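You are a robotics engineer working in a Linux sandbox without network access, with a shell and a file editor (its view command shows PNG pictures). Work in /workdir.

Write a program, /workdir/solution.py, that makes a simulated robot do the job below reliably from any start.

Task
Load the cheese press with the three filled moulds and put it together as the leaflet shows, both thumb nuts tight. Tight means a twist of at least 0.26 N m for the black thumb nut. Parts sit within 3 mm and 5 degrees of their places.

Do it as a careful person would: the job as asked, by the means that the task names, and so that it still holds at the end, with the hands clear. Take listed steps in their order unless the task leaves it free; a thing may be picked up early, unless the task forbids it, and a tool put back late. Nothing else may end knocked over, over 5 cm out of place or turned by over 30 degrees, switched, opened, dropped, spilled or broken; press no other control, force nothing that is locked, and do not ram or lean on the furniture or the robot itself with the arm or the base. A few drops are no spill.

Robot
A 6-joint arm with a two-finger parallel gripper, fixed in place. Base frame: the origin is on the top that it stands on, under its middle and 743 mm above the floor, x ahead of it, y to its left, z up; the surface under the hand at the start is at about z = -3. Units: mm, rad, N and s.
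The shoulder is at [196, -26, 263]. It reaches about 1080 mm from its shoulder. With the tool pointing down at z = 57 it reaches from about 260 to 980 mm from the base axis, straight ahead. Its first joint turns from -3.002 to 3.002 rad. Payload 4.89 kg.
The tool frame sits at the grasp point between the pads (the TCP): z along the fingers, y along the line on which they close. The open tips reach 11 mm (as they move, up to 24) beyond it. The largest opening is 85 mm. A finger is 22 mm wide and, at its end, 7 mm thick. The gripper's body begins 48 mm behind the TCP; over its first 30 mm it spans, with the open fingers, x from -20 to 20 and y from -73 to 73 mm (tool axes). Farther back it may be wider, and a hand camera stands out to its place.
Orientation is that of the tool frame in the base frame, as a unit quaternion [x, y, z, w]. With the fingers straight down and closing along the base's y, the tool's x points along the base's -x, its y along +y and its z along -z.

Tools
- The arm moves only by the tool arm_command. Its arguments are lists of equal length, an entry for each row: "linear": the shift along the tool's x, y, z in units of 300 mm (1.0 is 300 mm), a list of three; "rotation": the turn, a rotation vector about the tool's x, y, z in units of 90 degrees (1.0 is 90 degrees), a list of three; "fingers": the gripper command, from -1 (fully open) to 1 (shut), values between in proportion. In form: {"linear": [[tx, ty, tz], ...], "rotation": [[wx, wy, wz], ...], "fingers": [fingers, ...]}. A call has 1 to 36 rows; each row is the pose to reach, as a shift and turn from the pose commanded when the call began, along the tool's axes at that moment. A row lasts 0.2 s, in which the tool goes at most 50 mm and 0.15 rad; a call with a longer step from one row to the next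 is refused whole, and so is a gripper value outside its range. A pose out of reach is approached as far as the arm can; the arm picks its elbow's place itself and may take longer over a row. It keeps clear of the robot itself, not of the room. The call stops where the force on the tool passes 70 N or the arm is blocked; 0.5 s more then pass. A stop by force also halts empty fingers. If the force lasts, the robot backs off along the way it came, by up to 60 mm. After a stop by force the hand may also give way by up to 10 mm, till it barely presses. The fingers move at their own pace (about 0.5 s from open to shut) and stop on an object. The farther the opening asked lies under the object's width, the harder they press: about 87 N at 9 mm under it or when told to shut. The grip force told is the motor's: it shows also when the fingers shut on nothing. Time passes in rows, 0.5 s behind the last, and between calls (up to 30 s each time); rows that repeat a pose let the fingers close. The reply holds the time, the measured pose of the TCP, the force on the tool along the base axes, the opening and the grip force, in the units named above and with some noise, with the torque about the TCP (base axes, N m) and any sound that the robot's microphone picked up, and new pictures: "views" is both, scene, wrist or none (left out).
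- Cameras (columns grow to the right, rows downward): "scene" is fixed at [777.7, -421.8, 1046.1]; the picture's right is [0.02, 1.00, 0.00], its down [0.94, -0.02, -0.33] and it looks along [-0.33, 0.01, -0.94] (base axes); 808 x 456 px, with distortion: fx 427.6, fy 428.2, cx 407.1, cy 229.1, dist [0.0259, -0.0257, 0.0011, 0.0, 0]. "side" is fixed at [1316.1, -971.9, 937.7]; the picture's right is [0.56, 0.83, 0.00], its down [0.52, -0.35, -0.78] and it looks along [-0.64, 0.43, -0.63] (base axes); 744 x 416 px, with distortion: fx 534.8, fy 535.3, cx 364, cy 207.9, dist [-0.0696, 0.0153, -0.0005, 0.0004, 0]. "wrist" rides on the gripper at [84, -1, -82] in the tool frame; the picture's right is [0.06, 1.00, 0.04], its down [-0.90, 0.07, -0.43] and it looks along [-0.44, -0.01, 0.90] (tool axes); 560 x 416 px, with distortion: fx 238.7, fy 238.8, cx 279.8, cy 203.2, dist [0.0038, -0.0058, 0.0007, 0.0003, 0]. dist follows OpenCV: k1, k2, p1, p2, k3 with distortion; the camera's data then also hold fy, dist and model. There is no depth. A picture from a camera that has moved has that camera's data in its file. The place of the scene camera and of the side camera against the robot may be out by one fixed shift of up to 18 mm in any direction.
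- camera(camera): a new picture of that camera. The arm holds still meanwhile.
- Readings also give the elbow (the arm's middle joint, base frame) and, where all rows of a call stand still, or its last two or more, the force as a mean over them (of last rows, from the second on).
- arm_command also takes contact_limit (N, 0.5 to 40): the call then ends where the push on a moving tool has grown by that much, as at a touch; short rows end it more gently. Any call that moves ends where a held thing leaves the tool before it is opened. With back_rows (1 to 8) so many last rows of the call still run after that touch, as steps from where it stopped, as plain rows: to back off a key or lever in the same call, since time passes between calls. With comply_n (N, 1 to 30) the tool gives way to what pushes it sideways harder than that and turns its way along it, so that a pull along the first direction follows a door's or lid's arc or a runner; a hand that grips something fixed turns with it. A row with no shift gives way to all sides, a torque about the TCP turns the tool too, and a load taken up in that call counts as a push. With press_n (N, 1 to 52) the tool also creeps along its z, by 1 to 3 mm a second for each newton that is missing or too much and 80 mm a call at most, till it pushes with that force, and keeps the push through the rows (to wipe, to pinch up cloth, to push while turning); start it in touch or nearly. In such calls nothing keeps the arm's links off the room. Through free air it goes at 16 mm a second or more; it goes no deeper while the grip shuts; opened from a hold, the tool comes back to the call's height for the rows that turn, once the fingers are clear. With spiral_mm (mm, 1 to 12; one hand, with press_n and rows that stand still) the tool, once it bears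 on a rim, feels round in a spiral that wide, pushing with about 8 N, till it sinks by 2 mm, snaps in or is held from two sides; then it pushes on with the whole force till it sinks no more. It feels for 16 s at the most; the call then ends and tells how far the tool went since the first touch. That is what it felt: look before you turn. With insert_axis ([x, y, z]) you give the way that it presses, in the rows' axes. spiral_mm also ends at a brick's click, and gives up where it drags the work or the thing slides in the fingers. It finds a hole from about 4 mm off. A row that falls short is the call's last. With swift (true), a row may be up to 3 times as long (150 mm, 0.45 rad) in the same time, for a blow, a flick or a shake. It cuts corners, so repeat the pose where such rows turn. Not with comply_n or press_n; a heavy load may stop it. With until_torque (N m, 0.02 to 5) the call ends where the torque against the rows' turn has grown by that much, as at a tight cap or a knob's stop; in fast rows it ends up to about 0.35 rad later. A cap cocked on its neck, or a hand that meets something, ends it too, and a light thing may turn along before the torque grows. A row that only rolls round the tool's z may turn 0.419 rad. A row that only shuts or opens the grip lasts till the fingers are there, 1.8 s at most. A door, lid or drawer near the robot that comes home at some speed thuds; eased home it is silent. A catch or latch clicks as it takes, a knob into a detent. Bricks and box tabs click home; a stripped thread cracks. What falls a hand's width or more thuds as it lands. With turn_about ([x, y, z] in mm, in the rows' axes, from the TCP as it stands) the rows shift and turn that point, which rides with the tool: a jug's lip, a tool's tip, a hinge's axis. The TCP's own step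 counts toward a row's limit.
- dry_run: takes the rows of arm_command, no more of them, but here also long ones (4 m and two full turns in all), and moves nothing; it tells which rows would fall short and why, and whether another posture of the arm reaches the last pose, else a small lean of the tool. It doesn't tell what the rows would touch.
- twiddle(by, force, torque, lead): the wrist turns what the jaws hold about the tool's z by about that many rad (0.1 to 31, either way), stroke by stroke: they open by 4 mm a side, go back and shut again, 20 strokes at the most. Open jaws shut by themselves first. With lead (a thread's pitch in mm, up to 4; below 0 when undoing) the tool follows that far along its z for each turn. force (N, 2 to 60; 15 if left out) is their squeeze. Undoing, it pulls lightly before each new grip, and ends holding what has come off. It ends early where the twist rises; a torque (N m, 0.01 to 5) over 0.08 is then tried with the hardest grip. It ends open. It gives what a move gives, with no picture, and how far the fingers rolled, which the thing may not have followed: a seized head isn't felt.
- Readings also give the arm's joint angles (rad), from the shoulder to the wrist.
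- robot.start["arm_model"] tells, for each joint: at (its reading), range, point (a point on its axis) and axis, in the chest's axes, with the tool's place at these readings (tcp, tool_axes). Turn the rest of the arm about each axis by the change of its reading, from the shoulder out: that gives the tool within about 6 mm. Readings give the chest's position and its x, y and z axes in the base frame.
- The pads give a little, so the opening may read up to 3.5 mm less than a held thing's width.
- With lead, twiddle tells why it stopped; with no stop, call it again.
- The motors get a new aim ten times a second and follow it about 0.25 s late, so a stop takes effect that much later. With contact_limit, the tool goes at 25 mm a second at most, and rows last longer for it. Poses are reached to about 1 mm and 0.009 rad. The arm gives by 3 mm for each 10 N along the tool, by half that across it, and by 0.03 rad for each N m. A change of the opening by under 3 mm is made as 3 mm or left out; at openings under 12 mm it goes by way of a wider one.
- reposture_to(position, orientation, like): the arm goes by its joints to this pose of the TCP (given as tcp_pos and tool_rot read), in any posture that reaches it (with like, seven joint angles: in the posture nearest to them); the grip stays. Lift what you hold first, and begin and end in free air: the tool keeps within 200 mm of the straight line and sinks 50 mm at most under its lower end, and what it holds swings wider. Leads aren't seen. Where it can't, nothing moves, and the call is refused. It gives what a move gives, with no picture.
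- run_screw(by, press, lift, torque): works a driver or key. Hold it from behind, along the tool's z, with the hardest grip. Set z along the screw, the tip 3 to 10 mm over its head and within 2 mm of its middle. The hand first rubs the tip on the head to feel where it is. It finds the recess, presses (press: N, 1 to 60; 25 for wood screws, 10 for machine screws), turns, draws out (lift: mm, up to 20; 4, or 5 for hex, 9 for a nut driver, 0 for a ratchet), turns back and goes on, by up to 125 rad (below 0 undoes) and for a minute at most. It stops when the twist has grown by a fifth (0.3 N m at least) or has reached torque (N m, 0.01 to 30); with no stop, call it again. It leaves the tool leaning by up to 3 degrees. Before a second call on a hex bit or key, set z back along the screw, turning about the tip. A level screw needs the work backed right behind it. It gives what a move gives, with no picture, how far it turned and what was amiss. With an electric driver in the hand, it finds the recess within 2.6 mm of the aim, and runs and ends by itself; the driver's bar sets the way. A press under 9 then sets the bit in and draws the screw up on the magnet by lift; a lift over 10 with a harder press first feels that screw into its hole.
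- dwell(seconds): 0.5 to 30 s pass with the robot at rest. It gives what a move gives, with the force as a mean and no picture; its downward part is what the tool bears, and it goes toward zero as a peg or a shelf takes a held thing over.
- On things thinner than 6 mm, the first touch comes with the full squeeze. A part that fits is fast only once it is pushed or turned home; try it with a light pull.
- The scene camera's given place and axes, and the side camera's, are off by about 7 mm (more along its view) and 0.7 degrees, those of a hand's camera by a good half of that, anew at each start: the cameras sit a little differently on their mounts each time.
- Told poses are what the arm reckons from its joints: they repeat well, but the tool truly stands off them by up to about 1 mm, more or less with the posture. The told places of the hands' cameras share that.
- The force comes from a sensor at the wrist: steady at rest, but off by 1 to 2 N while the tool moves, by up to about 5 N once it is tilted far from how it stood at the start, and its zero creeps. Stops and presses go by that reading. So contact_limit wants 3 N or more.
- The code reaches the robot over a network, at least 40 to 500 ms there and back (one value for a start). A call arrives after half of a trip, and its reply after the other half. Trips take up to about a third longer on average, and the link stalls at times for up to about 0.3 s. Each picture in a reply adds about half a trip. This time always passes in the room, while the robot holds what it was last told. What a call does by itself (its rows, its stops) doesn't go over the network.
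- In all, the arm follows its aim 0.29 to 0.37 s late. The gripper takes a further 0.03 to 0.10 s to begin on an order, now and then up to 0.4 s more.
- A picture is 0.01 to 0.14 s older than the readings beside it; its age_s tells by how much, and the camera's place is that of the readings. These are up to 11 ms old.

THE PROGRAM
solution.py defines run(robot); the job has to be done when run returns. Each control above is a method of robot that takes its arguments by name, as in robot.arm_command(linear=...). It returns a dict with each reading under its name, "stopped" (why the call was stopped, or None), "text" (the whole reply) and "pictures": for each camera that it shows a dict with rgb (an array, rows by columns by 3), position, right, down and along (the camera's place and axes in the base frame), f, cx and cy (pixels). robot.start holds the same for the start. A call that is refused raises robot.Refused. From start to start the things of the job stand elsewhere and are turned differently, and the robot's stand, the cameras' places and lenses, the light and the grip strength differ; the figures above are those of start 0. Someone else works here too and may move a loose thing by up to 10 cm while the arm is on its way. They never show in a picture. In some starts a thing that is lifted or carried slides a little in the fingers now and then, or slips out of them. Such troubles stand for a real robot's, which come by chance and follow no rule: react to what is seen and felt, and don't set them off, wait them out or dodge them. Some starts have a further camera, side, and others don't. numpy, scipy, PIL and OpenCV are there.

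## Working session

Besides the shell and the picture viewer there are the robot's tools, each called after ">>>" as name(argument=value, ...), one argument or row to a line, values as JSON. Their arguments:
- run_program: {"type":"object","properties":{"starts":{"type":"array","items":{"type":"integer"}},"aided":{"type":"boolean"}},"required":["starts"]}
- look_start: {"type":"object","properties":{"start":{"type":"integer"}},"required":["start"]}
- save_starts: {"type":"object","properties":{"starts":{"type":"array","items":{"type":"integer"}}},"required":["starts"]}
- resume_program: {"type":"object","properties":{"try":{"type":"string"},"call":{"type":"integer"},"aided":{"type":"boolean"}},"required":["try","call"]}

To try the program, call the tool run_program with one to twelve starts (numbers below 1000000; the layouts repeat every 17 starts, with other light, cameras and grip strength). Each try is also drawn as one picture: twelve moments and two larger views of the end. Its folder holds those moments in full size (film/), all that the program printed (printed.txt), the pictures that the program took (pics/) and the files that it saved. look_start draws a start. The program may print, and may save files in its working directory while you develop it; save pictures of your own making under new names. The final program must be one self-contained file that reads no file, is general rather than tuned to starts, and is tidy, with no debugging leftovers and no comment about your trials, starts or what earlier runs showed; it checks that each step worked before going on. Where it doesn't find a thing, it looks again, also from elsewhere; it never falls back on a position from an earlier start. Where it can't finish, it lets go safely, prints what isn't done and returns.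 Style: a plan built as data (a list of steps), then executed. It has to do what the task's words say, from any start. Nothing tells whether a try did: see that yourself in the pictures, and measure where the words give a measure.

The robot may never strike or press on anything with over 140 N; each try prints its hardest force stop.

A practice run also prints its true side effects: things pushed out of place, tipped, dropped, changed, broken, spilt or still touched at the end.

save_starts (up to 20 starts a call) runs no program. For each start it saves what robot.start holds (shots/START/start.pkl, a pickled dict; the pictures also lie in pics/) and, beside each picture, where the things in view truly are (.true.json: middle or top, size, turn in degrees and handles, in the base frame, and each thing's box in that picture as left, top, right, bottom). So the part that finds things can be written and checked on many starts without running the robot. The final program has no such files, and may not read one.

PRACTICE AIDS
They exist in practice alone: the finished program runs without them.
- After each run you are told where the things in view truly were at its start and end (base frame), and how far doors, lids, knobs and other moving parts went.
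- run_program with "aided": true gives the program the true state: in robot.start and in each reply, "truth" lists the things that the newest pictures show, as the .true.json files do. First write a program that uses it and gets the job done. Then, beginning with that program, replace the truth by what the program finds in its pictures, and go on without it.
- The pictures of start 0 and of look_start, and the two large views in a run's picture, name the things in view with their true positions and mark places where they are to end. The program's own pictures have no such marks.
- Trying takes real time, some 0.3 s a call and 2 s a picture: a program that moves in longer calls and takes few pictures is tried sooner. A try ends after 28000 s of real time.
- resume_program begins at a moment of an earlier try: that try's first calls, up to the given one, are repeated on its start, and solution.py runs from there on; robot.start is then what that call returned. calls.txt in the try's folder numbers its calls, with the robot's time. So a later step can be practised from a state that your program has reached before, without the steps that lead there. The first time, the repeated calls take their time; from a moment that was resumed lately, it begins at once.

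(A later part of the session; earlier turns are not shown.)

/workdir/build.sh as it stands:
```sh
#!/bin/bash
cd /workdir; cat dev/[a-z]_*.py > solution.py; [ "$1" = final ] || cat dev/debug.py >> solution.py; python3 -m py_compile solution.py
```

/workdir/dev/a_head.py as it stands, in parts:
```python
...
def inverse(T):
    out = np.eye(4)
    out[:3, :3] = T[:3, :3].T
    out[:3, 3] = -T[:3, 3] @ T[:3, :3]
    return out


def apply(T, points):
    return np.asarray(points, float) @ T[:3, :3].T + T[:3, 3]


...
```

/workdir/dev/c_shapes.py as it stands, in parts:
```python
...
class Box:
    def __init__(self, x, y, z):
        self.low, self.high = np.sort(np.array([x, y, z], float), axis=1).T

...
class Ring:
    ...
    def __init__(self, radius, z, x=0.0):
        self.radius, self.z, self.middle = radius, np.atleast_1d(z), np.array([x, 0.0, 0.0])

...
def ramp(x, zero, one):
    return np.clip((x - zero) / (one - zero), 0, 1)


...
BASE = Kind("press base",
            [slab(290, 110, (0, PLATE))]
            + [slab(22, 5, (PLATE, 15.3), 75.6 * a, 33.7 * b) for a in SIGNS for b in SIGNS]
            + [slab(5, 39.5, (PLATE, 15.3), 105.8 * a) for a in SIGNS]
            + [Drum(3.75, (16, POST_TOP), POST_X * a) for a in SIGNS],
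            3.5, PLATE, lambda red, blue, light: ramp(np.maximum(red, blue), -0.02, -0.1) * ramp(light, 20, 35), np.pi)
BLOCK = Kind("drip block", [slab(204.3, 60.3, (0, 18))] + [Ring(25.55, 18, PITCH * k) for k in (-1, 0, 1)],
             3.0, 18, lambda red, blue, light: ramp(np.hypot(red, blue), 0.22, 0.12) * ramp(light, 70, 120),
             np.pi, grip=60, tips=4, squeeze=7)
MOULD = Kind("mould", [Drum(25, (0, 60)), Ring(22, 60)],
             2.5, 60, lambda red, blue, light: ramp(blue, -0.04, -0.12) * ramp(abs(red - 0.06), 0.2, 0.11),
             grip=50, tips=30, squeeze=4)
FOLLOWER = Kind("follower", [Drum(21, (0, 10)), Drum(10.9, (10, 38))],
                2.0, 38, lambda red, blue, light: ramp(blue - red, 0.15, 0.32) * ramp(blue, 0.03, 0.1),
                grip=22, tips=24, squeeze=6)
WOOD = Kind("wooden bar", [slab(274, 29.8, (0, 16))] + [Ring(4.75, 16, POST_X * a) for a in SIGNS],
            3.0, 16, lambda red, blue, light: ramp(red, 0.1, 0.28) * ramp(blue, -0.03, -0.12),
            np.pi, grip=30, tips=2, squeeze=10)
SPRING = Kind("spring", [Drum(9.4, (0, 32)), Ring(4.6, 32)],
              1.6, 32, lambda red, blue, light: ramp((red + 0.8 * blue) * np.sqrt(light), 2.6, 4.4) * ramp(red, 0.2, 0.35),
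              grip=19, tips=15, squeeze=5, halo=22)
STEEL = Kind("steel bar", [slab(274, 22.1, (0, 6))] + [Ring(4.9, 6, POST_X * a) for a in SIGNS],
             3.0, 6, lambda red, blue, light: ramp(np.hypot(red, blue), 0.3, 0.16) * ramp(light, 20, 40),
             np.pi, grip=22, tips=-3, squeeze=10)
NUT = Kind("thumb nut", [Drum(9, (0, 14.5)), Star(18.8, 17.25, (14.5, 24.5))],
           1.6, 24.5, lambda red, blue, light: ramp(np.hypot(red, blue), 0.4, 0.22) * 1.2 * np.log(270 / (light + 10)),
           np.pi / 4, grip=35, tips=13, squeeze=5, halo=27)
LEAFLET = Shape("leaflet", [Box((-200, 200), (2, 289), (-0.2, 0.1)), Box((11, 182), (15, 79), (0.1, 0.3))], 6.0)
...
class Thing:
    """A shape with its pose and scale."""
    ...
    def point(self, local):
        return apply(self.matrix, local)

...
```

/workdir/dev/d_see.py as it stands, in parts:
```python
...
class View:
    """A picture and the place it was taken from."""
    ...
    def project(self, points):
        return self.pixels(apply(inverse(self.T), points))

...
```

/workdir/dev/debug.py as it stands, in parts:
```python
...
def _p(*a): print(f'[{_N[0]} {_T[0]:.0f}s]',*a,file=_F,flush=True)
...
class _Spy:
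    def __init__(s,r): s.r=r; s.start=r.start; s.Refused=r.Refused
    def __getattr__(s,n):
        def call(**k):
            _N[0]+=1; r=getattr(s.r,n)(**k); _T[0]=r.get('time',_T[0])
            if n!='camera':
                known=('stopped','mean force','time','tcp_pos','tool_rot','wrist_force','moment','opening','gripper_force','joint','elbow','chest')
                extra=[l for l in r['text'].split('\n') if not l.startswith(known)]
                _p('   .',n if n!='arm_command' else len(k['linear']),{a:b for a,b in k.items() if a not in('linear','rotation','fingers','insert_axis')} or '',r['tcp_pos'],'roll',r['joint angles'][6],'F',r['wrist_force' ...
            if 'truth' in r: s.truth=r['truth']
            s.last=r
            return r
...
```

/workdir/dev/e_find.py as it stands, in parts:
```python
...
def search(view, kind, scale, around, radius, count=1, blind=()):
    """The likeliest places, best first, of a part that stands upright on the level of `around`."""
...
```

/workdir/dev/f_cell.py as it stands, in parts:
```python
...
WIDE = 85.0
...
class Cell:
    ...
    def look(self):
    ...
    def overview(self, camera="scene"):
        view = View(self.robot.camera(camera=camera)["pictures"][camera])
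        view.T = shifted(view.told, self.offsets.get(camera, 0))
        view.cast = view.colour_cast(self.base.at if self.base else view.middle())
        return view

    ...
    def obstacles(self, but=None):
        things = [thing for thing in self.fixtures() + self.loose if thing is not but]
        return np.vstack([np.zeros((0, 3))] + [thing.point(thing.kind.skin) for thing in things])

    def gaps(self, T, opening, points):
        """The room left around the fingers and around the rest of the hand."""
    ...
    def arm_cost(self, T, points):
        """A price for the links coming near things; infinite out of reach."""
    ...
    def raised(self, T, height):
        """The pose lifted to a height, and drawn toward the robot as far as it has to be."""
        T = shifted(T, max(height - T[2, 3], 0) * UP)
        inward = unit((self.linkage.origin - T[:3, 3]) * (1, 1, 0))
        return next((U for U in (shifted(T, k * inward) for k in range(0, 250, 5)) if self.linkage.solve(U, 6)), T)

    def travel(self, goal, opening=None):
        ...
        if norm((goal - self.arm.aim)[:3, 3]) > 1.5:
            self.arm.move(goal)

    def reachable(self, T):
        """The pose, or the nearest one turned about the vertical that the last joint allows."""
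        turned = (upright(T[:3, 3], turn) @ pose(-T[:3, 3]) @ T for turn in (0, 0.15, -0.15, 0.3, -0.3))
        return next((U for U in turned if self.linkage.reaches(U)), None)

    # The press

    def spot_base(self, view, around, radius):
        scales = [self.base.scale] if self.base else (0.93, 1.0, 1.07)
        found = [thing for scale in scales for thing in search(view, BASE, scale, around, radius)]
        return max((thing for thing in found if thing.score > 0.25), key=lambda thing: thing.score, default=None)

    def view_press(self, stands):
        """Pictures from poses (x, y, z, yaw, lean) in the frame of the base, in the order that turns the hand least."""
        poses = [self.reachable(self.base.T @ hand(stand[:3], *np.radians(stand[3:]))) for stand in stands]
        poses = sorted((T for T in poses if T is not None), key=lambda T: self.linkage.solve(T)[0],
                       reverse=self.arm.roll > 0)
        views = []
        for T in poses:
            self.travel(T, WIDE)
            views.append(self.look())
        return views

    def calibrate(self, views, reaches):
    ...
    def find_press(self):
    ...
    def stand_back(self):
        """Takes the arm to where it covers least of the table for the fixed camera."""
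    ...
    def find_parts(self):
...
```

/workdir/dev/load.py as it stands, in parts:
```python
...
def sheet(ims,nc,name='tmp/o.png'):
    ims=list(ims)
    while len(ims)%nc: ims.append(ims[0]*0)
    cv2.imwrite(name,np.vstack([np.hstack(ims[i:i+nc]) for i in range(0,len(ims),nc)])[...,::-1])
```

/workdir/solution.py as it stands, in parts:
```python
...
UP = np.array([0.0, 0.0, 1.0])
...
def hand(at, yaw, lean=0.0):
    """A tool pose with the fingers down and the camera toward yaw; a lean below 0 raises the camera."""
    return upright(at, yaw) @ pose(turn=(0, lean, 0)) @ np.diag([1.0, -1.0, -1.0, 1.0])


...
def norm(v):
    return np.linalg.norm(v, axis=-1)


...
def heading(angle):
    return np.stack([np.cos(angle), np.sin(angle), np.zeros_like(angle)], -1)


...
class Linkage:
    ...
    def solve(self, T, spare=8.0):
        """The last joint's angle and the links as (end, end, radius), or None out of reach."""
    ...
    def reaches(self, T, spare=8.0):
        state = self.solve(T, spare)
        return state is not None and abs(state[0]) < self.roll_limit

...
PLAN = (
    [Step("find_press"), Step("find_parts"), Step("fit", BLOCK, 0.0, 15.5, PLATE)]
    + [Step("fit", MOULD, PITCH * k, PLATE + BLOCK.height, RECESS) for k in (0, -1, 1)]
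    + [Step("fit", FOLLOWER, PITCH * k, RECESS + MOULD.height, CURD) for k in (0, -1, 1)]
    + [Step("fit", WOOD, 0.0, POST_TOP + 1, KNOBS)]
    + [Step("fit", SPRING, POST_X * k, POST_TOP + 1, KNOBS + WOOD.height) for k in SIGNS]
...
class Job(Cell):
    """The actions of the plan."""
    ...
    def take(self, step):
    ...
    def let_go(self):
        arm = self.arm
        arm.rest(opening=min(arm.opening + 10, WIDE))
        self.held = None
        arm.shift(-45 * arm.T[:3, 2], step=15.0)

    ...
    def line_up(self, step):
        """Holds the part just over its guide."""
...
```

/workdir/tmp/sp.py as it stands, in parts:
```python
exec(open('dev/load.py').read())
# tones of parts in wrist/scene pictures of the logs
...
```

```bash
cd /workdir && python3 - <<'E'
import re
p='dev/c_shapes.py'; s=open(p).read()
s=s.replace("""              1.6, 32, lambda red, blue, light: ramp((red + 0.8 * blue) * np.sqrt(light), 2.6, 4.4) * ramp(red, 0.2, 0.35),
""","""              1.6, 32, lambda red, blue, light: np.maximum(
                  ramp((red + 0.8 * blue) * np.sqrt(light), 2.6, 4.4) * ramp(red, 0.2, 0.35), ramp(red, 0.45, 0.65)),
""")
open(p,'w').write(s)
p='dev/f_cell.py'; s=open(p).read()
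s=s.replace("""    def view_press(self, stands):
        \"\"\"Pictures from poses (x, y, z, yaw, lean) in the frame of the base, in the order that turns the hand least.\"\"\"
        poses = [self.reachable(self.base.T @ hand(stand[:3], *np.radians(stand[3:]))) for stand in stands]
        poses = sorted((T for T in poses if T is not None), key=lambda T: self.linkage.solve(T)[0],
                       reverse=self.arm.roll > 0)
        views = []
        for T in poses:
            self.travel(T, WIDE)
            views.append(self.look())
        return views
""","""    def view_press(self, stands):
        \"\"\"Pictures from poses (x, y, z, yaw, lean) in the frame of the base.\"\"\"
        return self.view_from([self.reachable(self.base.T @ hand(stand[:3], *np.radians(stand[3:]))) for stand in stands])
""")
s=s.replace("""    # The press

""","""    def view_from(self, poses):
        \"\"\"Pictures from the poses, in the order that turns the hand least.\"\"\"
        views = []
        for T in sorted((T for T in poses if T is not None), key=lambda T: self.linkage.solve(T)[0], reverse=self.arm.roll > 0):
            self.travel(T, WIDE)
            views.append(self.look())
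        return views

    def view_round(self, at):
        \"\"\"Pictures of a spot from four sides, from as close as there is room.\"\"\"
        points, poses = self.obstacles(), []
        for yaw in np.arctan2(*(at - self.linkage.origin)[1::-1]) + np.radians([35, 125, 215, 305]):
            options = (self.raised(hand(at + (20 + height / 7) * heading(yaw) + height * UP, yaw), 0) for height in range(70, 320, 30))
            poses.append(next((T for T in options if self.linkage.reaches(T) and min(self.gaps(T, WIDE, points)) > 20
                               and self.arm_cost(T, points) < 40), None))
        return self.view_from(poses)

    # The press

""")
open(p,'w').write(s)
p='dev/debug.py'; s=open(p).read()
s=s.replace("""    def __init__(s,r): s.r=r; s.start=r.start; s.Refused=r.Refused
""","""    def __init__(s,r): s.r=r; s.start=r.start; s.Refused=r.Refused; s.drop=None
    def dropper(s,k):
        pts=np.vstack([[0,0,0],k['linear']])*300; d=np.cumsum(norm(np.diff(pts,axis=0)))
        if 'contact_limit' in k or 'press_n' in k: s.drop=None; return s.r.arm_command(**k)
        if d[-1]<s.drop: s.drop-=d[-1]; return s.r.arm_command(**k)
        i=int(np.argmax(d>=s.drop)); m=min(i+3,len(d)); f=k['fingers'][0]; s.drop=None; i=min(i+1,m-1)
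        s.r.arm_command(linear=k['linear'][:m],rotation=k['rotation'][:m],fingers=[f]*i+[max(f-.9,-1)]*(m-i))
        r=s.r.arm_command(linear=[[0,0,0]],rotation=[[0,0,0]],fingers=[f]); r['stopped']='INJECTED: the held thing left the tool'; return r
""")
s=s.replace("r=getattr(s.r,n)(**k); _T","r=s.dropper(k) if n=='arm_command' and s.drop else getattr(s.r,n)(**k); _T")
open(p,'w').write(s)
E
cat > dev/exp2.py <<'E'

def _run(robot):
    job=Job(robot); arm=job.arm
    rng=np.random.default_rng(int(abs(robot.start['pictures']['scene']['position'][0])*10))
    job.find_press(); job.find_parts()
    word={NUT:'nut',SPRING:'spring',FOLLOWER:'follower',MOULD:'mould',STEEL:'steel top',WOOD:'wooden',BLOCK:'block'}
    dropped=[]
    loose=job.is_loose
    job.is_loose=lambda t: loose(t) and not any(k is t.kind and norm((c-t.at)[:2])<35 for k,c in dropped)
    for kind in (BLOCK,MOULD,NUT,FOLLOWER,SPRING,MOULD,NUT,FOLLOWER,SPRING,MOULD,FOLLOWER,WOOD,STEEL):
        step=next(s for s in PLAN if s.kind is kind); _p('=== STEP drop',kind.name)
        try:
            job.take(step)
            job.overview(); before=[t['centre'] for t in robot.truth if word[kind] in t['name']]+[t.point((0,0,kind.height/2)) for t in job.loose if t.kind is kind]+[c for k,c in dropped if k is kind]
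            robot.drop=rng.uniform(20,190)
            try: job.line_up(step)
            except Trouble: pass
            robot.drop=None
            job.let_go(); job.look(); seen=list(robot.truth)
            job.stand_back(); job.overview(); seen=list(robot.truth)+seen
            if 'side' in robot.start['pictures']: job.overview('side'); seen+=robot.truth
            new=[t for t in seen if word[kind] in t['name'] and all(norm(np.subtract(t['centre'],c))>20 for c in before)]
            if not new: _p('LOST'); continue
            _p('DROPPED',len(_LOG),new[0]); c=np.array(new[0]['centre']); dropped.append((kind,c))
            if c[2]>-50: job.view_round(c+np.r_[rng.normal(0,5,2),0]+(60*UP if kind.long else 0))
        except Trouble: job.held=None; job.let_go()
E
./build.sh && cat dev/exp2.py >> solution.py && python3 -m py_compile solution.py
```

```text
(no output)
```

>>> run_program(
  starts=[2,5,6,7,9,10,12,13],
  aided=true,
)

```text
start 2: the program ran to its end; ended at 831 s after 399 calls; force stops 0; side effects: press bar was dropped, not set down; picture: runs/018_start2/film.png
truly, at the start (base frame, mm): cheese press base middle [567.0, -455.0, 82.0], turned 168.0 degrees; filled cheese mould middle [517.0, -805.0, 33.0], turned -145.0 degrees; blue follower middle [591.0, -786.0, 22.0], turned 71.0 degrees; filled cheese mould middle [532.0, -709.0, 33.0], turned -58.0 degrees; blue follower middle [534.0, -632.0, 22.0], turned 1.0 degrees; filled cheese mould middle [706.0, -738.0, 29.0], turned 55.0 degrees; blue follower middle [581.0, -667.0, 22.0], turned 100.0 degrees; wooden press bar middle [569.0, -119.0, 25.0], turned 10.0 degrees; steel top bar middle [549.0, -61.0, 20.0], turned 10.0 degrees; white drip block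 middle [578.0, -198.0, 16.0], turned 14.0 degrees; red spring middle [334.0, 83.0, 15.0], turned 134.0 degrees; red spring middle [420.0, -1.0, 23.0], turned 105.0 degrees; black thumb nut middle [546.0, 24.0, 20.0], turned -13.0 degrees; black thumb nut middle [608.0, 10.0, 20.0], turned -146.0 degrees; press parts board middle [555.0, -102.0, 9.0], turned 104.0 degrees
truly, at the end (base frame, mm): cheese press base middle [567.0, -455.0, 82.0], turned 168.0 degrees; filled cheese mould middle [523.0, -740.0, 33.0], turned -148.0 degrees; blue follower middle [549.0, -692.0, 19.0], turned 117.0 degrees; filled cheese mould middle [474.0, -522.0, 29.0], turned 175.0 degrees; blue follower middle [720.0, -571.0, 18.0], turned 146.0 degrees; filled cheese mould middle [580.0, -728.0, 28.0], turned 171.0 degrees; blue follower middle [575.0, -539.0, 16.0], turned -23.0 degrees; wooden press bar middle [567.0, -166.0, 21.0], turned 5.0 degrees; steel top bar middle [556.0, -217.0, 10.0], turned 3.0 degrees; white drip block middle [570.0, -295.0, 8.0], turned 1.0 degrees; red spring middle [334.0, 83.0, 15.0], turned 134.0 degrees; red spring middle [450.0, -28.0, 16.0], turned -15.0 degrees; black thumb nut middle [512.0, 37.0, 17.0], turned 52.0 degrees; black thumb nut middle [601.0, 24.0, 20.0], turned 145.0 degrees; press parts board middle [555.0, -102.0, 9.0], turned 104.0 degrees

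start 5: the program ran to its end; ended at 696 s after 392 calls; force stops 0; side effects: press yoke was dropped, not set down; press bar was dropped, not set down; press drip was dropped, not set down; press follower was dropped, not set down; picture: runs/018_start5/film.png
truly, at the start (base frame, mm): cheese press base middle [484.0, -494.0, 81.0], turned -101.0 degrees; filled cheese mould middle [400.0, -888.0, 30.0], turned 88.0 degrees; blue follower middle [589.0, -868.0, 14.0], turned -161.0 degrees; filled cheese mould middle [417.0, -817.0, 30.0], turned 136.0 degrees; blue follower middle [595.0, -745.0, 14.0], turned 168.0 degrees; filled cheese mould middle [400.0, -702.0, 30.0], turned -93.0 degrees; blue follower middle [490.0, -782.0, 18.0], turned -97.0 degrees; wooden press bar middle [553.0, -182.0, 21.0], turned -24.0 degrees; steel top bar middle [563.0, -128.0, 16.0], turned -25.0 degrees; white drip block middle [513.0, -266.0, 12.0], turned -16.0 degrees; red spring middle [397.0, 26.0, 11.0], turned -161.0 degrees; red spring middle [549.0, -72.0, 19.0], turned -106.0 degrees; black thumb nut middle [611.0, -48.0, 16.0], turned 32.0 degrees; black thumb nut middle [695.0, -126.0, 16.0], turned -150.0 degrees; press parts board middle [549.0, -168.0, 5.0], turned 70.0 degrees
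truly, at the end (base frame, mm): cheese press base middle [484.0, -494.0, 81.0], turned -101.0 degrees; filled cheese mould middle [405.0, -868.0, 30.0], turned 86.0 degrees; blue follower middle [544.0, -846.0, 18.0], turned -110.0 degrees; filled cheese mould middle [390.0, -803.0, 30.0], turned 138.0 degrees; blue follower middle [594.0, -740.0, 14.0], turned -107.0 degrees; filled cheese mould middle [395.0, -704.0, 30.0], turned -102.0 degrees; blue follower middle [485.0, -778.0, 18.0], turned -83.0 degrees; wooden press bar middle [554.0, -183.0, 21.0], turned -26.0 degrees; steel top bar middle [571.0, -135.0, 16.0], turned -29.0 degrees; white drip block middle [512.0, -266.0, 12.0], turned -16.0 degrees; red spring middle [444.0, -43.0, 19.0], turned -165.0 degrees; red spring middle [428.0, -257.0, 27.0], turned 119.0 degrees; black thumb nut middle [612.0, -58.0, 16.0], turned 28.0 degrees; black thumb nut middle [709.0, -328.0, 7.0], turned -142.0 degrees; press parts board middle [549.0, -168.0, 5.0], turned 70.0 degrees

start 6: the program ran to its end; ended at 676 s after 387 calls; force stops 0; side effects: press mould on the floor; press nut on the floor; press bar was dropped, not set down; press drip was dropped, not set down; press mould was dropped, not set down; picture: runs/018_start6/film.png
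truly, at the start (base frame, mm): cheese press base middle [479.0, -541.0, 68.0], turned 107.0 degrees; filled cheese mould middle [556.0, -850.0, 19.0], turned -15.0 degrees; blue follower middle [399.0, -886.0, 12.0], turned -176.0 degrees; filled cheese mould middle [367.0, -838.0, 23.0], turned 42.0 degrees; blue follower middle [453.0, -839.0, 12.0], turned 62.0 degrees; filled cheese mould middle [384.0, -761.0, 23.0], turned -20.0 degrees; blue follower middle [495.0, -785.0, 12.0], turned 67.0 degrees; wooden press bar middle [470.0, -270.0, 15.0], turned 167.0 degrees; steel top bar middle [488.0, -211.0, 10.0], turned 176.0 degrees; white drip block middle [471.0, -341.0, 6.0], turned -7.0 degrees; red spring middle [403.0, -31.0, 5.0], turned -113.0 degrees; red spring middle [416.0, -141.0, 13.0], turned -38.0 degrees; black thumb nut middle [510.0, -66.0, 3.0], turned 94.0 degrees; black thumb nut middle [601.0, -145.0, 10.0], turned 33.0 degrees; cheese press leaflet middle [179.0, -501.0, 119.0], turned 88.0 degrees
truly, at the end (base frame, mm): cheese press base middle [479.0, -541.0, 68.0], turned 107.0 degrees; blue follower middle [428.0, -791.0, 12.0], turned -99.0 degrees; filled cheese mould middle [408.0, -734.0, 26.0], turned 42.0 degrees; blue follower middle [462.0, -881.0, 12.0], turned 77.0 degrees; filled cheese mould middle [366.0, -461.0, 14.0], turned 95.0 degrees; blue follower middle [501.0, -796.0, 12.0], turned 69.0 degrees; wooden press bar middle [472.0, -364.0, 23.0], turned -157.0 degrees; steel top bar middle [487.0, -209.0, 10.0], turned 175.0 degrees; white drip block middle [472.0, -349.0, 6.0], turned -4.0 degrees; red spring middle [504.0, -92.0, -1.0], turned -118.0 degrees; red spring middle [415.0, -143.0, 13.0],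 turned -30.0 degrees; black thumb nut middle [463.0, -274.0, 10.0], turned 135.0 degrees; press parts board middle [483.0, -249.0, 0.0], turned 83.0 degrees

start 7: the program ran to its end; ended at 601 s after 354 calls; force stops 0; side effects: press nut on the floor; press spring was dropped, not set down; picture: runs/018_start7/film.png
truly, at the start (base frame, mm): cheese press base middle [539.0, -330.0, 74.0], turned -6.0 degrees; filled cheese mould middle [526.0, -766.0, 28.0], turned 95.0 degrees; blue follower middle [605.0, -690.0, 17.0], turned 99.0 degrees; filled cheese mould middle [496.0, -699.0, 28.0], turned -115.0 degrees; blue follower middle [709.0, -669.0, 13.0], turned 10.0 degrees; filled cheese mould middle [502.0, -636.0, 28.0], turned 82.0 degrees; blue follower middle [702.0, -590.0, 13.0], turned -51.0 degrees; wooden press bar middle [556.0, -76.0, 20.0], turned -12.0 degrees; steel top bar middle [562.0, -17.0, 15.0], turned 174.0 degrees; white drip block middle [626.0, -158.0, 11.0], turned -4.0 degrees; red spring middle [459.0, -107.0, 18.0], turned -70.0 degrees; red spring middle [566.0, 66.0, 18.0], turned 80.0 degrees; black thumb nut middle [605.0, 36.0, 15.0], turned -179.0 degrees; black thumb nut middle [652.0, 43.0, 15.0], turned -139.0 degrees; cheese press leaflet middle [241.0, -311.0, 121.0], turned 92.0 degrees; press parts board middle [558.0, -55.0, 5.0], turned 84.0 degrees
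truly, at the end (base frame, mm): cheese press base middle [539.0, -330.0, 74.0], turned -6.0 degrees; filled cheese mould middle [567.0, -614.0, 23.0], turned 118.0 degrees; blue follower middle [569.0, -489.0, 13.0], turned 101.0 degrees; filled cheese mould middle [521.0, -495.0, 19.0], turned 167.0 degrees; blue follower middle [713.0, -638.0, 13.0], turned 37.0 degrees; filled cheese mould middle [432.0, -565.0, 19.0], turned 79.0 degrees; blue follower middle [633.0, -457.0, 13.0], turned -35.0 degrees; wooden press bar middle [556.0, -77.0, 20.0], turned -12.0 degrees; steel top bar middle [562.0, -10.0, 15.0], turned 175.0 degrees; white drip block middle [583.0, -244.0, 4.0], turned -5.0 degrees; red spring middle [500.0, -154.0, 18.0], turned -64.0 degrees; red spring middle [586.0, 51.0, 12.0], turned 171.0 degrees; black thumb nut middle [581.0, -49.0, 15.0], turned -172.0 degrees; press parts board middle [558.0, -55.0, 5.0], turned 84.0 degrees; cheese press leaflet middle [241.0, -311.0, 121.0], turned 92.0 degrees

start 9: the program ran to its end; ended at 651 s after 394 calls; force stops 0; side effects: press mould was dropped, not set down; press bar was dropped, not set down; press drip was dropped, not set down; press mould was dropped, not set down; press yoke was dropped, not set down; picture: runs/018_start9/film.png
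truly, at the start (base frame, mm): cheese press base middle [505.0, -422.0, 81.0], turned -30.0 degrees; filled cheese mould middle [384.0, -803.0, 32.0], turned 124.0 degrees; blue follower middle [583.0, -810.0, 17.0], turned -157.0 degrees; filled cheese mould middle [378.0, -697.0, 32.0], turned -58.0 degrees; blue follower middle [488.0, -705.0, 21.0], turned -143.0 degrees; filled cheese mould middle [423.0, -622.0, 32.0], turned -104.0 degrees; blue follower middle [597.0, -697.0, 17.0], turned 88.0 degrees; wooden press bar middle [553.0, -120.0, 24.0], turned -12.0 degrees; steel top bar middle [542.0, -61.0, 19.0], turned -7.0 degrees; white drip block middle [452.0, -212.0, 15.0], turned 10.0 degrees; red spring middle [384.0, 86.0, 14.0], turned -149.0 degrees; red spring middle [480.0, -4.0, 22.0], turned 74.0 degrees; black thumb nut middle [614.0, -5.0, 19.0], turned 35.0 degrees; black thumb nut middle [666.0, 13.0, 19.0], turned -91.0 degrees; press parts board middle [544.0, -105.0, 8.0], turned 90.0 degrees; cheese press leaflet middle [187.0, -505.0, 126.0], turned 83.0 degrees
truly, at the end (base frame, mm): cheese press base middle [505.0, -422.0, 81.0], turned -30.0 degrees; filled cheese mould middle [492.0, -771.0, 32.0], turned 19.0 degrees; blue follower middle [543.0, -623.0, 28.0], turned -158.0 degrees; filled cheese mould middle [457.0, -452.0, 33.0], turned -15.0 degrees; blue follower middle [527.0, -589.0, 17.0], turned -158.0 degrees; filled cheese mould middle [482.0, -560.0, 28.0], turned -101.0 degrees; blue follower middle [571.0, -426.0, 25.0], turned -156.0 degrees; wooden press bar middle [557.0, -132.0, 24.0], turned -19.0 degrees; steel top bar middle [541.0, -61.0, 19.0], turned -7.0 degrees; white drip block middle [448.0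, -228.0, 15.0], turned -4.0 degrees; red spring middle [406.0, 28.0, 22.0], turned -153.0 degrees; red spring middle [518.0, -233.0, 23.0], turned -1.0 degrees; black thumb nut middle [609.0, -34.0, 19.0], turned 53.0 degrees; black thumb nut middle [658.0, -38.0, 24.0], turned -9.0 degrees; press parts board middle [544.0, -105.0, 8.0], turned 90.0 degrees

start 10: the program ran to its end; ended at 609 s after 374 calls; force stops 0; side effects: press nut was dropped, not set down; picture: runs/018_start10/film.png
truly, at the start (base frame, mm): cheese press base middle [536.0, -328.0, 74.0], turned 169.0 degrees; filled cheese mould middle [565.0, -793.0, 29.0], turned -167.0 degrees; blue follower middle [655.0, -783.0, 19.0], turned -39.0 degrees; filled cheese mould middle [541.0, -738.0, 29.0], turned 157.0 degrees; blue follower middle [645.0, -723.0, 19.0], turned -27.0 degrees; filled cheese mould middle [532.0, -641.0, 29.0], turned 52.0 degrees; blue follower middle [626.0, -642.0, 19.0], turned -175.0 degrees; wooden press bar middle [488.0, -115.0, 21.0], turned 4.0 degrees; steel top bar middle [508.0, -57.0, 16.0], turned -3.0 degrees; white drip block middle [501.0, -185.0, 13.0], turned -3.0 degrees; red spring middle [418.0, 90.0, 12.0], turned -48.0 degrees; red spring middle [479.0, -7.0, 19.0], turned 52.0 degrees; black thumb nut middle [512.0, 19.0, 16.0], turned 81.0 degrees; black thumb nut middle [607.0, -20.0, 16.0], turned -62.0 degrees; cheese press leaflet middle [239.0, -364.0, 129.0], turned 100.0 degrees
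truly, at the end (base frame, mm): cheese press base middle [536.0, -328.0, 74.0], turned 169.0 degrees; filled cheese mould middle [565.0, -793.0, 29.0], turned -167.0 degrees; blue follower middle [628.0, -738.0, 19.0], turned -47.0 degrees; filled cheese mould middle [652.0, -529.0, 20.0], turned 12.0 degrees; blue follower middle [599.0, -486.0, 15.0], turned 20.0 degrees; filled cheese mould middle [273.0, -621.0, 20.0], turned -159.0 degrees; blue follower middle [581.0, -452.0, 15.0], turned 179.0 degrees; wooden press bar middle [490.0, -122.0, 21.0], turned 4.0 degrees; steel top bar middle [508.0, -57.0, 16.0], turned -3.0 degrees; white drip block middle [507.0, -230.0, 11.0], turned -5.0 degrees; red spring middle [426.0, -20.0, 19.0], turned -49.0 degrees; red spring middle [535.0, -154.0, 13.0], turned 4.0 degrees; black thumb nut middle [510.0, 20.0, 16.0], turned 80.0 degrees; black thumb nut middle [610.0, -27.0, 18.0], turned -44.0 degrees; press parts board middle [506.0, -94.0, 7.0], turned 87.0 degrees; cheese press leaflet middle [239.0, -364.0, 129.0], turned 100.0 degrees

start 12: the program ran to its end; ended at 719 s after 388 calls; force stops 0; side effects: press follower on the floor; press bar was dropped, not set down; press drip was dropped, not set down; press mould was dropped, not set down; press yoke was dropped, not set down; press nut was dropped, not set down; picture: runs/018_start12/film.png
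truly, at the start (base frame, mm): cheese press base middle [589.0, -185.0, 75.0], turned -22.0 degrees; filled cheese mould middle [267.0, -417.0, 27.0], turned 175.0 degrees; blue follower middle [480.0, -482.0, 12.0], turned 0.0 degrees; filled cheese mould middle [338.0, -347.0, 27.0], turned -71.0 degrees; blue follower middle [336.0, -480.0, 16.0], turned -96.0 degrees; filled cheese mould middle [379.0, -295.0, 27.0], turned 118.0 degrees; blue follower middle [414.0, -548.0, 12.0], turned 8.0 degrees; wooden press bar middle [761.0, 3.0, 19.0], turned -39.0 degrees; steel top bar middle [803.0, 39.0, 14.0], turned -34.0 degrees; white drip block middle [702.0, -85.0, 10.0], turned -48.0 degrees; red spring middle [844.0, 228.0, 9.0], turned -160.0 degrees; red spring middle [785.0, 97.0, 17.0], turned 2.0 degrees; black thumb nut middle [859.0, 65.0, 14.0], turned -137.0 degrees; black thumb nut middle [911.0, 22.0, 14.0], turned -151.0 degrees; cheese press leaflet middle [443.0, 72.0, 118.0], turned 44.0 degrees; press parts board middle [782.0, 5.0, 3.0], turned 58.0 degrees
truly, at the end (base frame, mm): cheese press base middle [589.0, -185.0, 75.0], turned -22.0 degrees; filled cheese mould middle [286.0, -401.0, 27.0], turned 179.0 degrees; blue follower middle [539.0, -414.0, 12.0], turned 43.0 degrees; filled cheese mould middle [432.0, -255.0, 23.0], turned -9.0 degrees; blue follower middle [392.0, -415.0, 16.0], turned -89.0 degrees; filled cheese mould middle [494.0, -256.0, 23.0], turned 129.0 degrees; wooden press bar middle [724.0, -42.0, 20.0], turned -43.0 degrees; steel top bar middle [789.0, 22.0, 14.0], turned -33.0 degrees; white drip block middle [702.0, -87.0, 10.0], turned -48.0 degrees; red spring middle [829.0, 89.0, 10.0], turned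 -142.0 degrees; red spring middle [764.0, -25.0, 17.0], turned -11.0 degrees; black thumb nut middle [864.0, 59.0, 14.0], turned -137.0 degrees; black thumb nut middle [926.0, 12.0, 16.0], turned -136.0 degrees; press parts board middle [782.0, 5.0, 3.0], turned 58.0 degrees; cheese press leaflet middle [444.0, 71.0, 118.0], turned 44.0 degrees

start 13: the program ran to its end; ended at 795 s after 397 calls; force stops 0; side effects: press nut on the floor; press mould was dropped, not set down; press yoke was dropped, not set down; press drip was dropped, not set down; press mould was dropped, not set down; picture: runs/018_start13/film.png
truly, at the start (base frame, mm): cheese press base middle [605.0, -356.0, 81.0], turned -32.0 degrees; filled cheese mould middle [611.0, -721.0, 28.0], turned -116.0 degrees; blue follower middle [682.0, -679.0, 16.0], turned 149.0 degrees; filled cheese mould middle [642.0, -617.0, 28.0], turned -47.0 degrees; blue follower middle [735.0, -547.0, 12.0], turned -63.0 degrees; filled cheese mould middle [556.0, -574.0, 28.0], turned -26.0 degrees; blue follower middle [617.0, -549.0, 16.0], turned -96.0 degrees; wooden press bar middle [584.0, -73.0, 20.0], turned -8.0 degrees; steel top bar middle [590.0, -21.0, 14.0], turned 176.0 degrees; white drip block middle [589.0, -169.0, 10.0], turned 0.0 degrees; red spring middle [483.0, 62.0, 18.0], turned 27.0 degrees; red spring middle [528.0, 37.0, 18.0], turned -163.0 degrees; black thumb nut middle [637.0, 49.0, 14.0], turned 38.0 degrees; black thumb nut middle [720.0, 35.0, 14.0], turned 122.0 degrees; cheese press leaflet middle [295.0, -435.0, 118.0], turned 105.0 degrees; steel curd tray middle [625.0, -631.0, -2.0], turned 114.0 degrees
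truly, at the end (base frame, mm): cheese press base middle [605.0, -356.0, 81.0], turned -32.0 degrees; filled cheese mould middle [607.0, -722.0, 28.0], turned -122.0 degrees; blue follower middle [650.0, -578.0, 16.0], turned 153.0 degrees; filled cheese mould middle [420.0, -426.0, 19.0], turned -17.0 degrees; blue follower middle [754.0, -556.0, 12.0], turned -70.0 degrees; filled cheese mould middle [556.0, -573.0, 28.0], turned -24.0 degrees; blue follower middle [540.0, -414.0, 12.0], turned -81.0 degrees; wooden press bar middle [582.0, -69.0, 20.0], turned -9.0 degrees; steel top bar middle [550.0, -114.0, 22.0], turned 175.0 degrees; white drip block middle [593.0, -186.0, 10.0], turned -6.0 degrees; red spring middle [530.0, -49.0, 39.0], turned -2.0 degrees; red spring middle [569.0, -116.0, 11.0], turned 169.0 degrees; black thumb nut middle [638.0, 49.0, 14.0], turned 38.0 degrees; press parts board middle [586.0, -64.0, 3.0], turned 85.0 degrees; cheese press leaflet middle [295.0, -435.0, 118.0], turned 105.0 degrees
```

```bash
cd /workdir && for s in 2 5 6 7 9 10 12 13; do echo == $s $(tail -1 runs/018_start$s/dbg.txt); grep -h "DROPPED\|LOST\|row.*left the tool.*\[\|row.*left the tool $\|TROUBLE in take\|Traceback" runs/018_start$s/dbg.txt | sed "s/{'name': //; s/'size.*'yaw'/yaw/; s/, 'foot.*//; s/'centre'://; s/\.0//g; s/DROPPED//" | grep -v "'tilt': 0$" | cut -c1-170; done
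```

```text
== 2 [387 830s] real 957 cpu 166
[45 97s]  21 'white drip block',  [572, -269, 12], yaw: 13, 'tilt': 8
[73 149s]  34 'filled cheese mould',  [546, -527, 30], yaw: -18, 'tilt': 76
[100 197s]  47 'black thumb nut',  [512, 37, 17], yaw: 52, 'tilt': 155
[155 302s]  73 'red spring',  [519, -177, 16], yaw: -170, 'tilt': 90
[210 404s]  99 'black thumb nut',  [601, 24, 20], yaw: 145, 'tilt': 180
[237 456s]  112 'blue follower',  [575, -539, 16], yaw: -23, 'tilt': 110
[248 479s] TROUBLE in take no spring was found
[273 542s]  129 'filled cheese mould',  [578, -729, 28], yaw: 168, 'tilt': 90
[300 592s]  142 'blue follower',  [549, -692, 19], yaw: 117, 'tilt': 109
[327 644s]  155 'wooden press bar',  [568, -184, 29], yaw: 7, 'tilt': 6
== 5 [379 696s] real 794 cpu 97
[99 190s]  47 'black thumb nut',  [709, -328, 7], yaw: -142, 'tilt': 180
[158 298s]  75 'red spring',  [428, -257, 27], yaw: 119, 'tilt': 117
[204 382s]    . 6  [610.5, -47.1, 104.4] roll 2.527 F [0.5, 0.1, -0.6] M [-02, 05, 0] o 30.7 0.1 STOP stopped in row 6: the held thing left the tool 
[212 393s] LOST
[315 582s]  149 'blue follower',  [544, -846, 18], yaw: -110, 'tilt': 83
[371 679s]  175 'steel top bar',  [571, -135, 16], yaw: -29, 'tilt': 180
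== 6 [374 676s] real 781 cpu 102
[77 154s]  36 'filled cheese mould',  [410, -735, 26], yaw: 42, 'tilt': 10
[105 202s]  49 'black thumb nut',  [426, 1955, -733], yaw: -76, 'tilt': 90
[151 277s]  71 'red spring',  [504, -90, -1], yaw: -117, 'tilt': 90
[178 324s]  84 'filled cheese mould',  [366, -461, 14], yaw: 95, 'tilt': 90
== 7 [343 601s] real 700 cpu 77
[73 144s]  34 'filled cheese mould',  [567, -613, 23], yaw: 118, 'tilt': 90
[100 190s]  47 'black thumb nut',  [1871, -413, -728], yaw: 134, 'tilt': 90
[173 310s]  82 'filled cheese mould',  [522, -509, 19], yaw: 176, 'tilt': 90
[200 358s]  95 'black thumb nut',  [580, -49, 15], yaw: -172, 'tilt': 180
[254 451s]  121 'red spring',  [586, 51, 12], yaw: 171, 'tilt': 90
[282 499s]  134 'filled cheese mould',  [432, -565, 19], yaw: 79, 'tilt': 90
[327 577s] TROUBLE in take the fingers met something beside the wooden bar
[341 598s] TROUBLE in take the fingers did not close on the steel bar
== 9 [381 651s] real 748 cpu 88
[72 136s]  34 'filled cheese mould',  [492, -770, 32], yaw: 19, 'tilt': 180
[100 183s]  47 'black thumb nut',  [651, -36, 24], yaw: -6, 'tilt': 90
[127 229s]  60 'blue follower',  [571, -426, 25], yaw: -156, 'tilt': 110
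[181 320s]  86 'filled cheese mould',  [457, -452, 33], yaw: -15, 'tilt': 90
[263 458s]  125 'red spring',  [531, -196, 23], yaw: 9, 'tilt': 90
[345 590s]  164 'wooden press bar',  [557, -132, 24], yaw: -19, 'tilt': 180
== 10 [362 609s] real 723 cpu 91
[45 100s]  21 'white drip block',  [507, -230, 11], yaw: -5, 'tilt': 11
[72 142s]  34 'filled cheese mould',  [510, -531, 20], yaw: 17, 'tilt': 90
[169 300s] TROUBLE in take the mould has moved
[190 331s]  89 'black thumb nut',  [610, -27, 18], yaw: -44, 'tilt': 53
[272 464s]  128 'filled cheese mould',  [652, -529, 20], yaw: 12, 'tilt': 90
== 12 [375 719s] real 803 cpu 86
[102 206s]  47 'black thumb nut',  [864, 59, 14], yaw: -137, 'tilt': 180
[212 415s]  99 'black thumb nut',  [926, 12, 16], yaw: -136, 'tilt': 53
[266 520s]  125 'red spring',  [829, 89, 10], yaw: -142, 'tilt': 90
[340 654s]  160 'wooden press bar',  [724, -42, 20], yaw: -43, 'tilt': 36
== 13 [384 794s] real 863 cpu 97
[101 226s]  47 'black thumb nut',  [709, -95, 43], yaw: 166, 'tilt': 47
[156 339s]  73 'red spring',  [573, -117, 11], yaw: 169, 'tilt': 90
[211 448s]  99 'black thumb nut',  [638, 49, 14], yaw: 38, 'tilt': 180
[292 610s]  138 'filled cheese mould',  [420, -426, 19], yaw: -17, 'tilt': 90
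[376 774s]  177 'steel top bar',  [550, -114, 22], yaw: 175, 'tilt': 6
```

```bash
cd /workdir && cat > tmp/mkdrops.py <<'E'
import pickle,glob,re,os
os.makedirs('tmp/drops',exist_ok=True)
for run in sorted(glob.glob('runs/018_start*')):
    L=pickle.load(open(run+'/log.pkl','rb'))
    for l in open(run+'/dbg.txt'):
        m=re.search(r'DROPPED (\d+) (.*)',l)
        if not m: continue
        i=int(m[1]); t=eval(m[2])
        if t['centre'][2]<-50: continue
        j=i
        while j<len(L) and L[j]['tag']=='view_from': j+=1
        k=i-1
        while 'scene' not in L[k]['pictures']: k-=1
        pickle.dump(dict(truth=t,scene=L[k],side=L[k+1] if k+1<i else None,after=L[k-1],ring=L[i:j]),open(f"tmp/drops/{run.split('start')[1]}_{i}_{t['name'].split()[-1] if 'bar' not in t['name'] else t['name'].split()[0]}_{t['tilt']}.pkl",'wb'))
E
python3 tmp/mkdrops.py; ls tmp/drops | wc -l; cat >> dev/load.py <<'E'
def log_view(r):
    cam,p=list(r['pictures'].items())[0]
    v=View(p,r['opening']); v.T=r['T']; v.tool=r['tool']; v.cast=r['cast']; v.truth=r['truth']; return v
KINDS={k.name:k for k in (BASE,BLOCK,MOULD,FOLLOWER,WOOD,SPRING,STEEL,NUT,LEAFLET)}
def unpack(t): return t and Thing(KINDS[t[0]],*t[1:])
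def kind_of(name): return next((k for w,k in (('nut',NUT),('spring',SPRING),('follower',FOLLOWER),('mould',MOULD),('steel top',STEEL),('wooden',WOOD),('block',BLOCK)) if w in name),None)
def crop(v,c,r,size):
    p=v.project(c); h=r*v.focal[0]/(apply(inverse(v.T),c)[2]); f=size/(2*h)
    M=np.array([[f,0,-f*(p[0]-h)],[0,f,-f*(p[1]-h)]])
    return cv2.warpAffine(np.clip(v.rgb,0,255).astype(np.uint8),M,(size,size),flags=cv2.INTER_CUBIC),M
E
cat > tmp/seedrops.py <<'E'
exec(open('dev/load.py').read())
ims=[]
for f in sorted(glob.glob('tmp/drops/*')):
    if f.endswith('_0.pkl') or not any(w in f for w in sys.argv[1:]): continue
    d=pickle.load(open(f,'rb')); c=np.array(d['truth']['centre']); r=max(d['truth']['size'])*0.9
    row=[crop(log_view(x),c,r*(2 if x is d['scene'] else 1),150)[0] for x in [d['scene']]+d['ring']]
    while len(row)<5: row.append(row[0]*0)
    cv2.putText(row[0],f[10:-4],(2,12),0,0.4,(255,255,0),1); ims+=row
sheet(ims,10)
E
python3 tmp/seedrops.py mould follower; cp tmp/o.png tmp/a.png; python3 tmp/seedrops.py nut spring
```

```text
95
```

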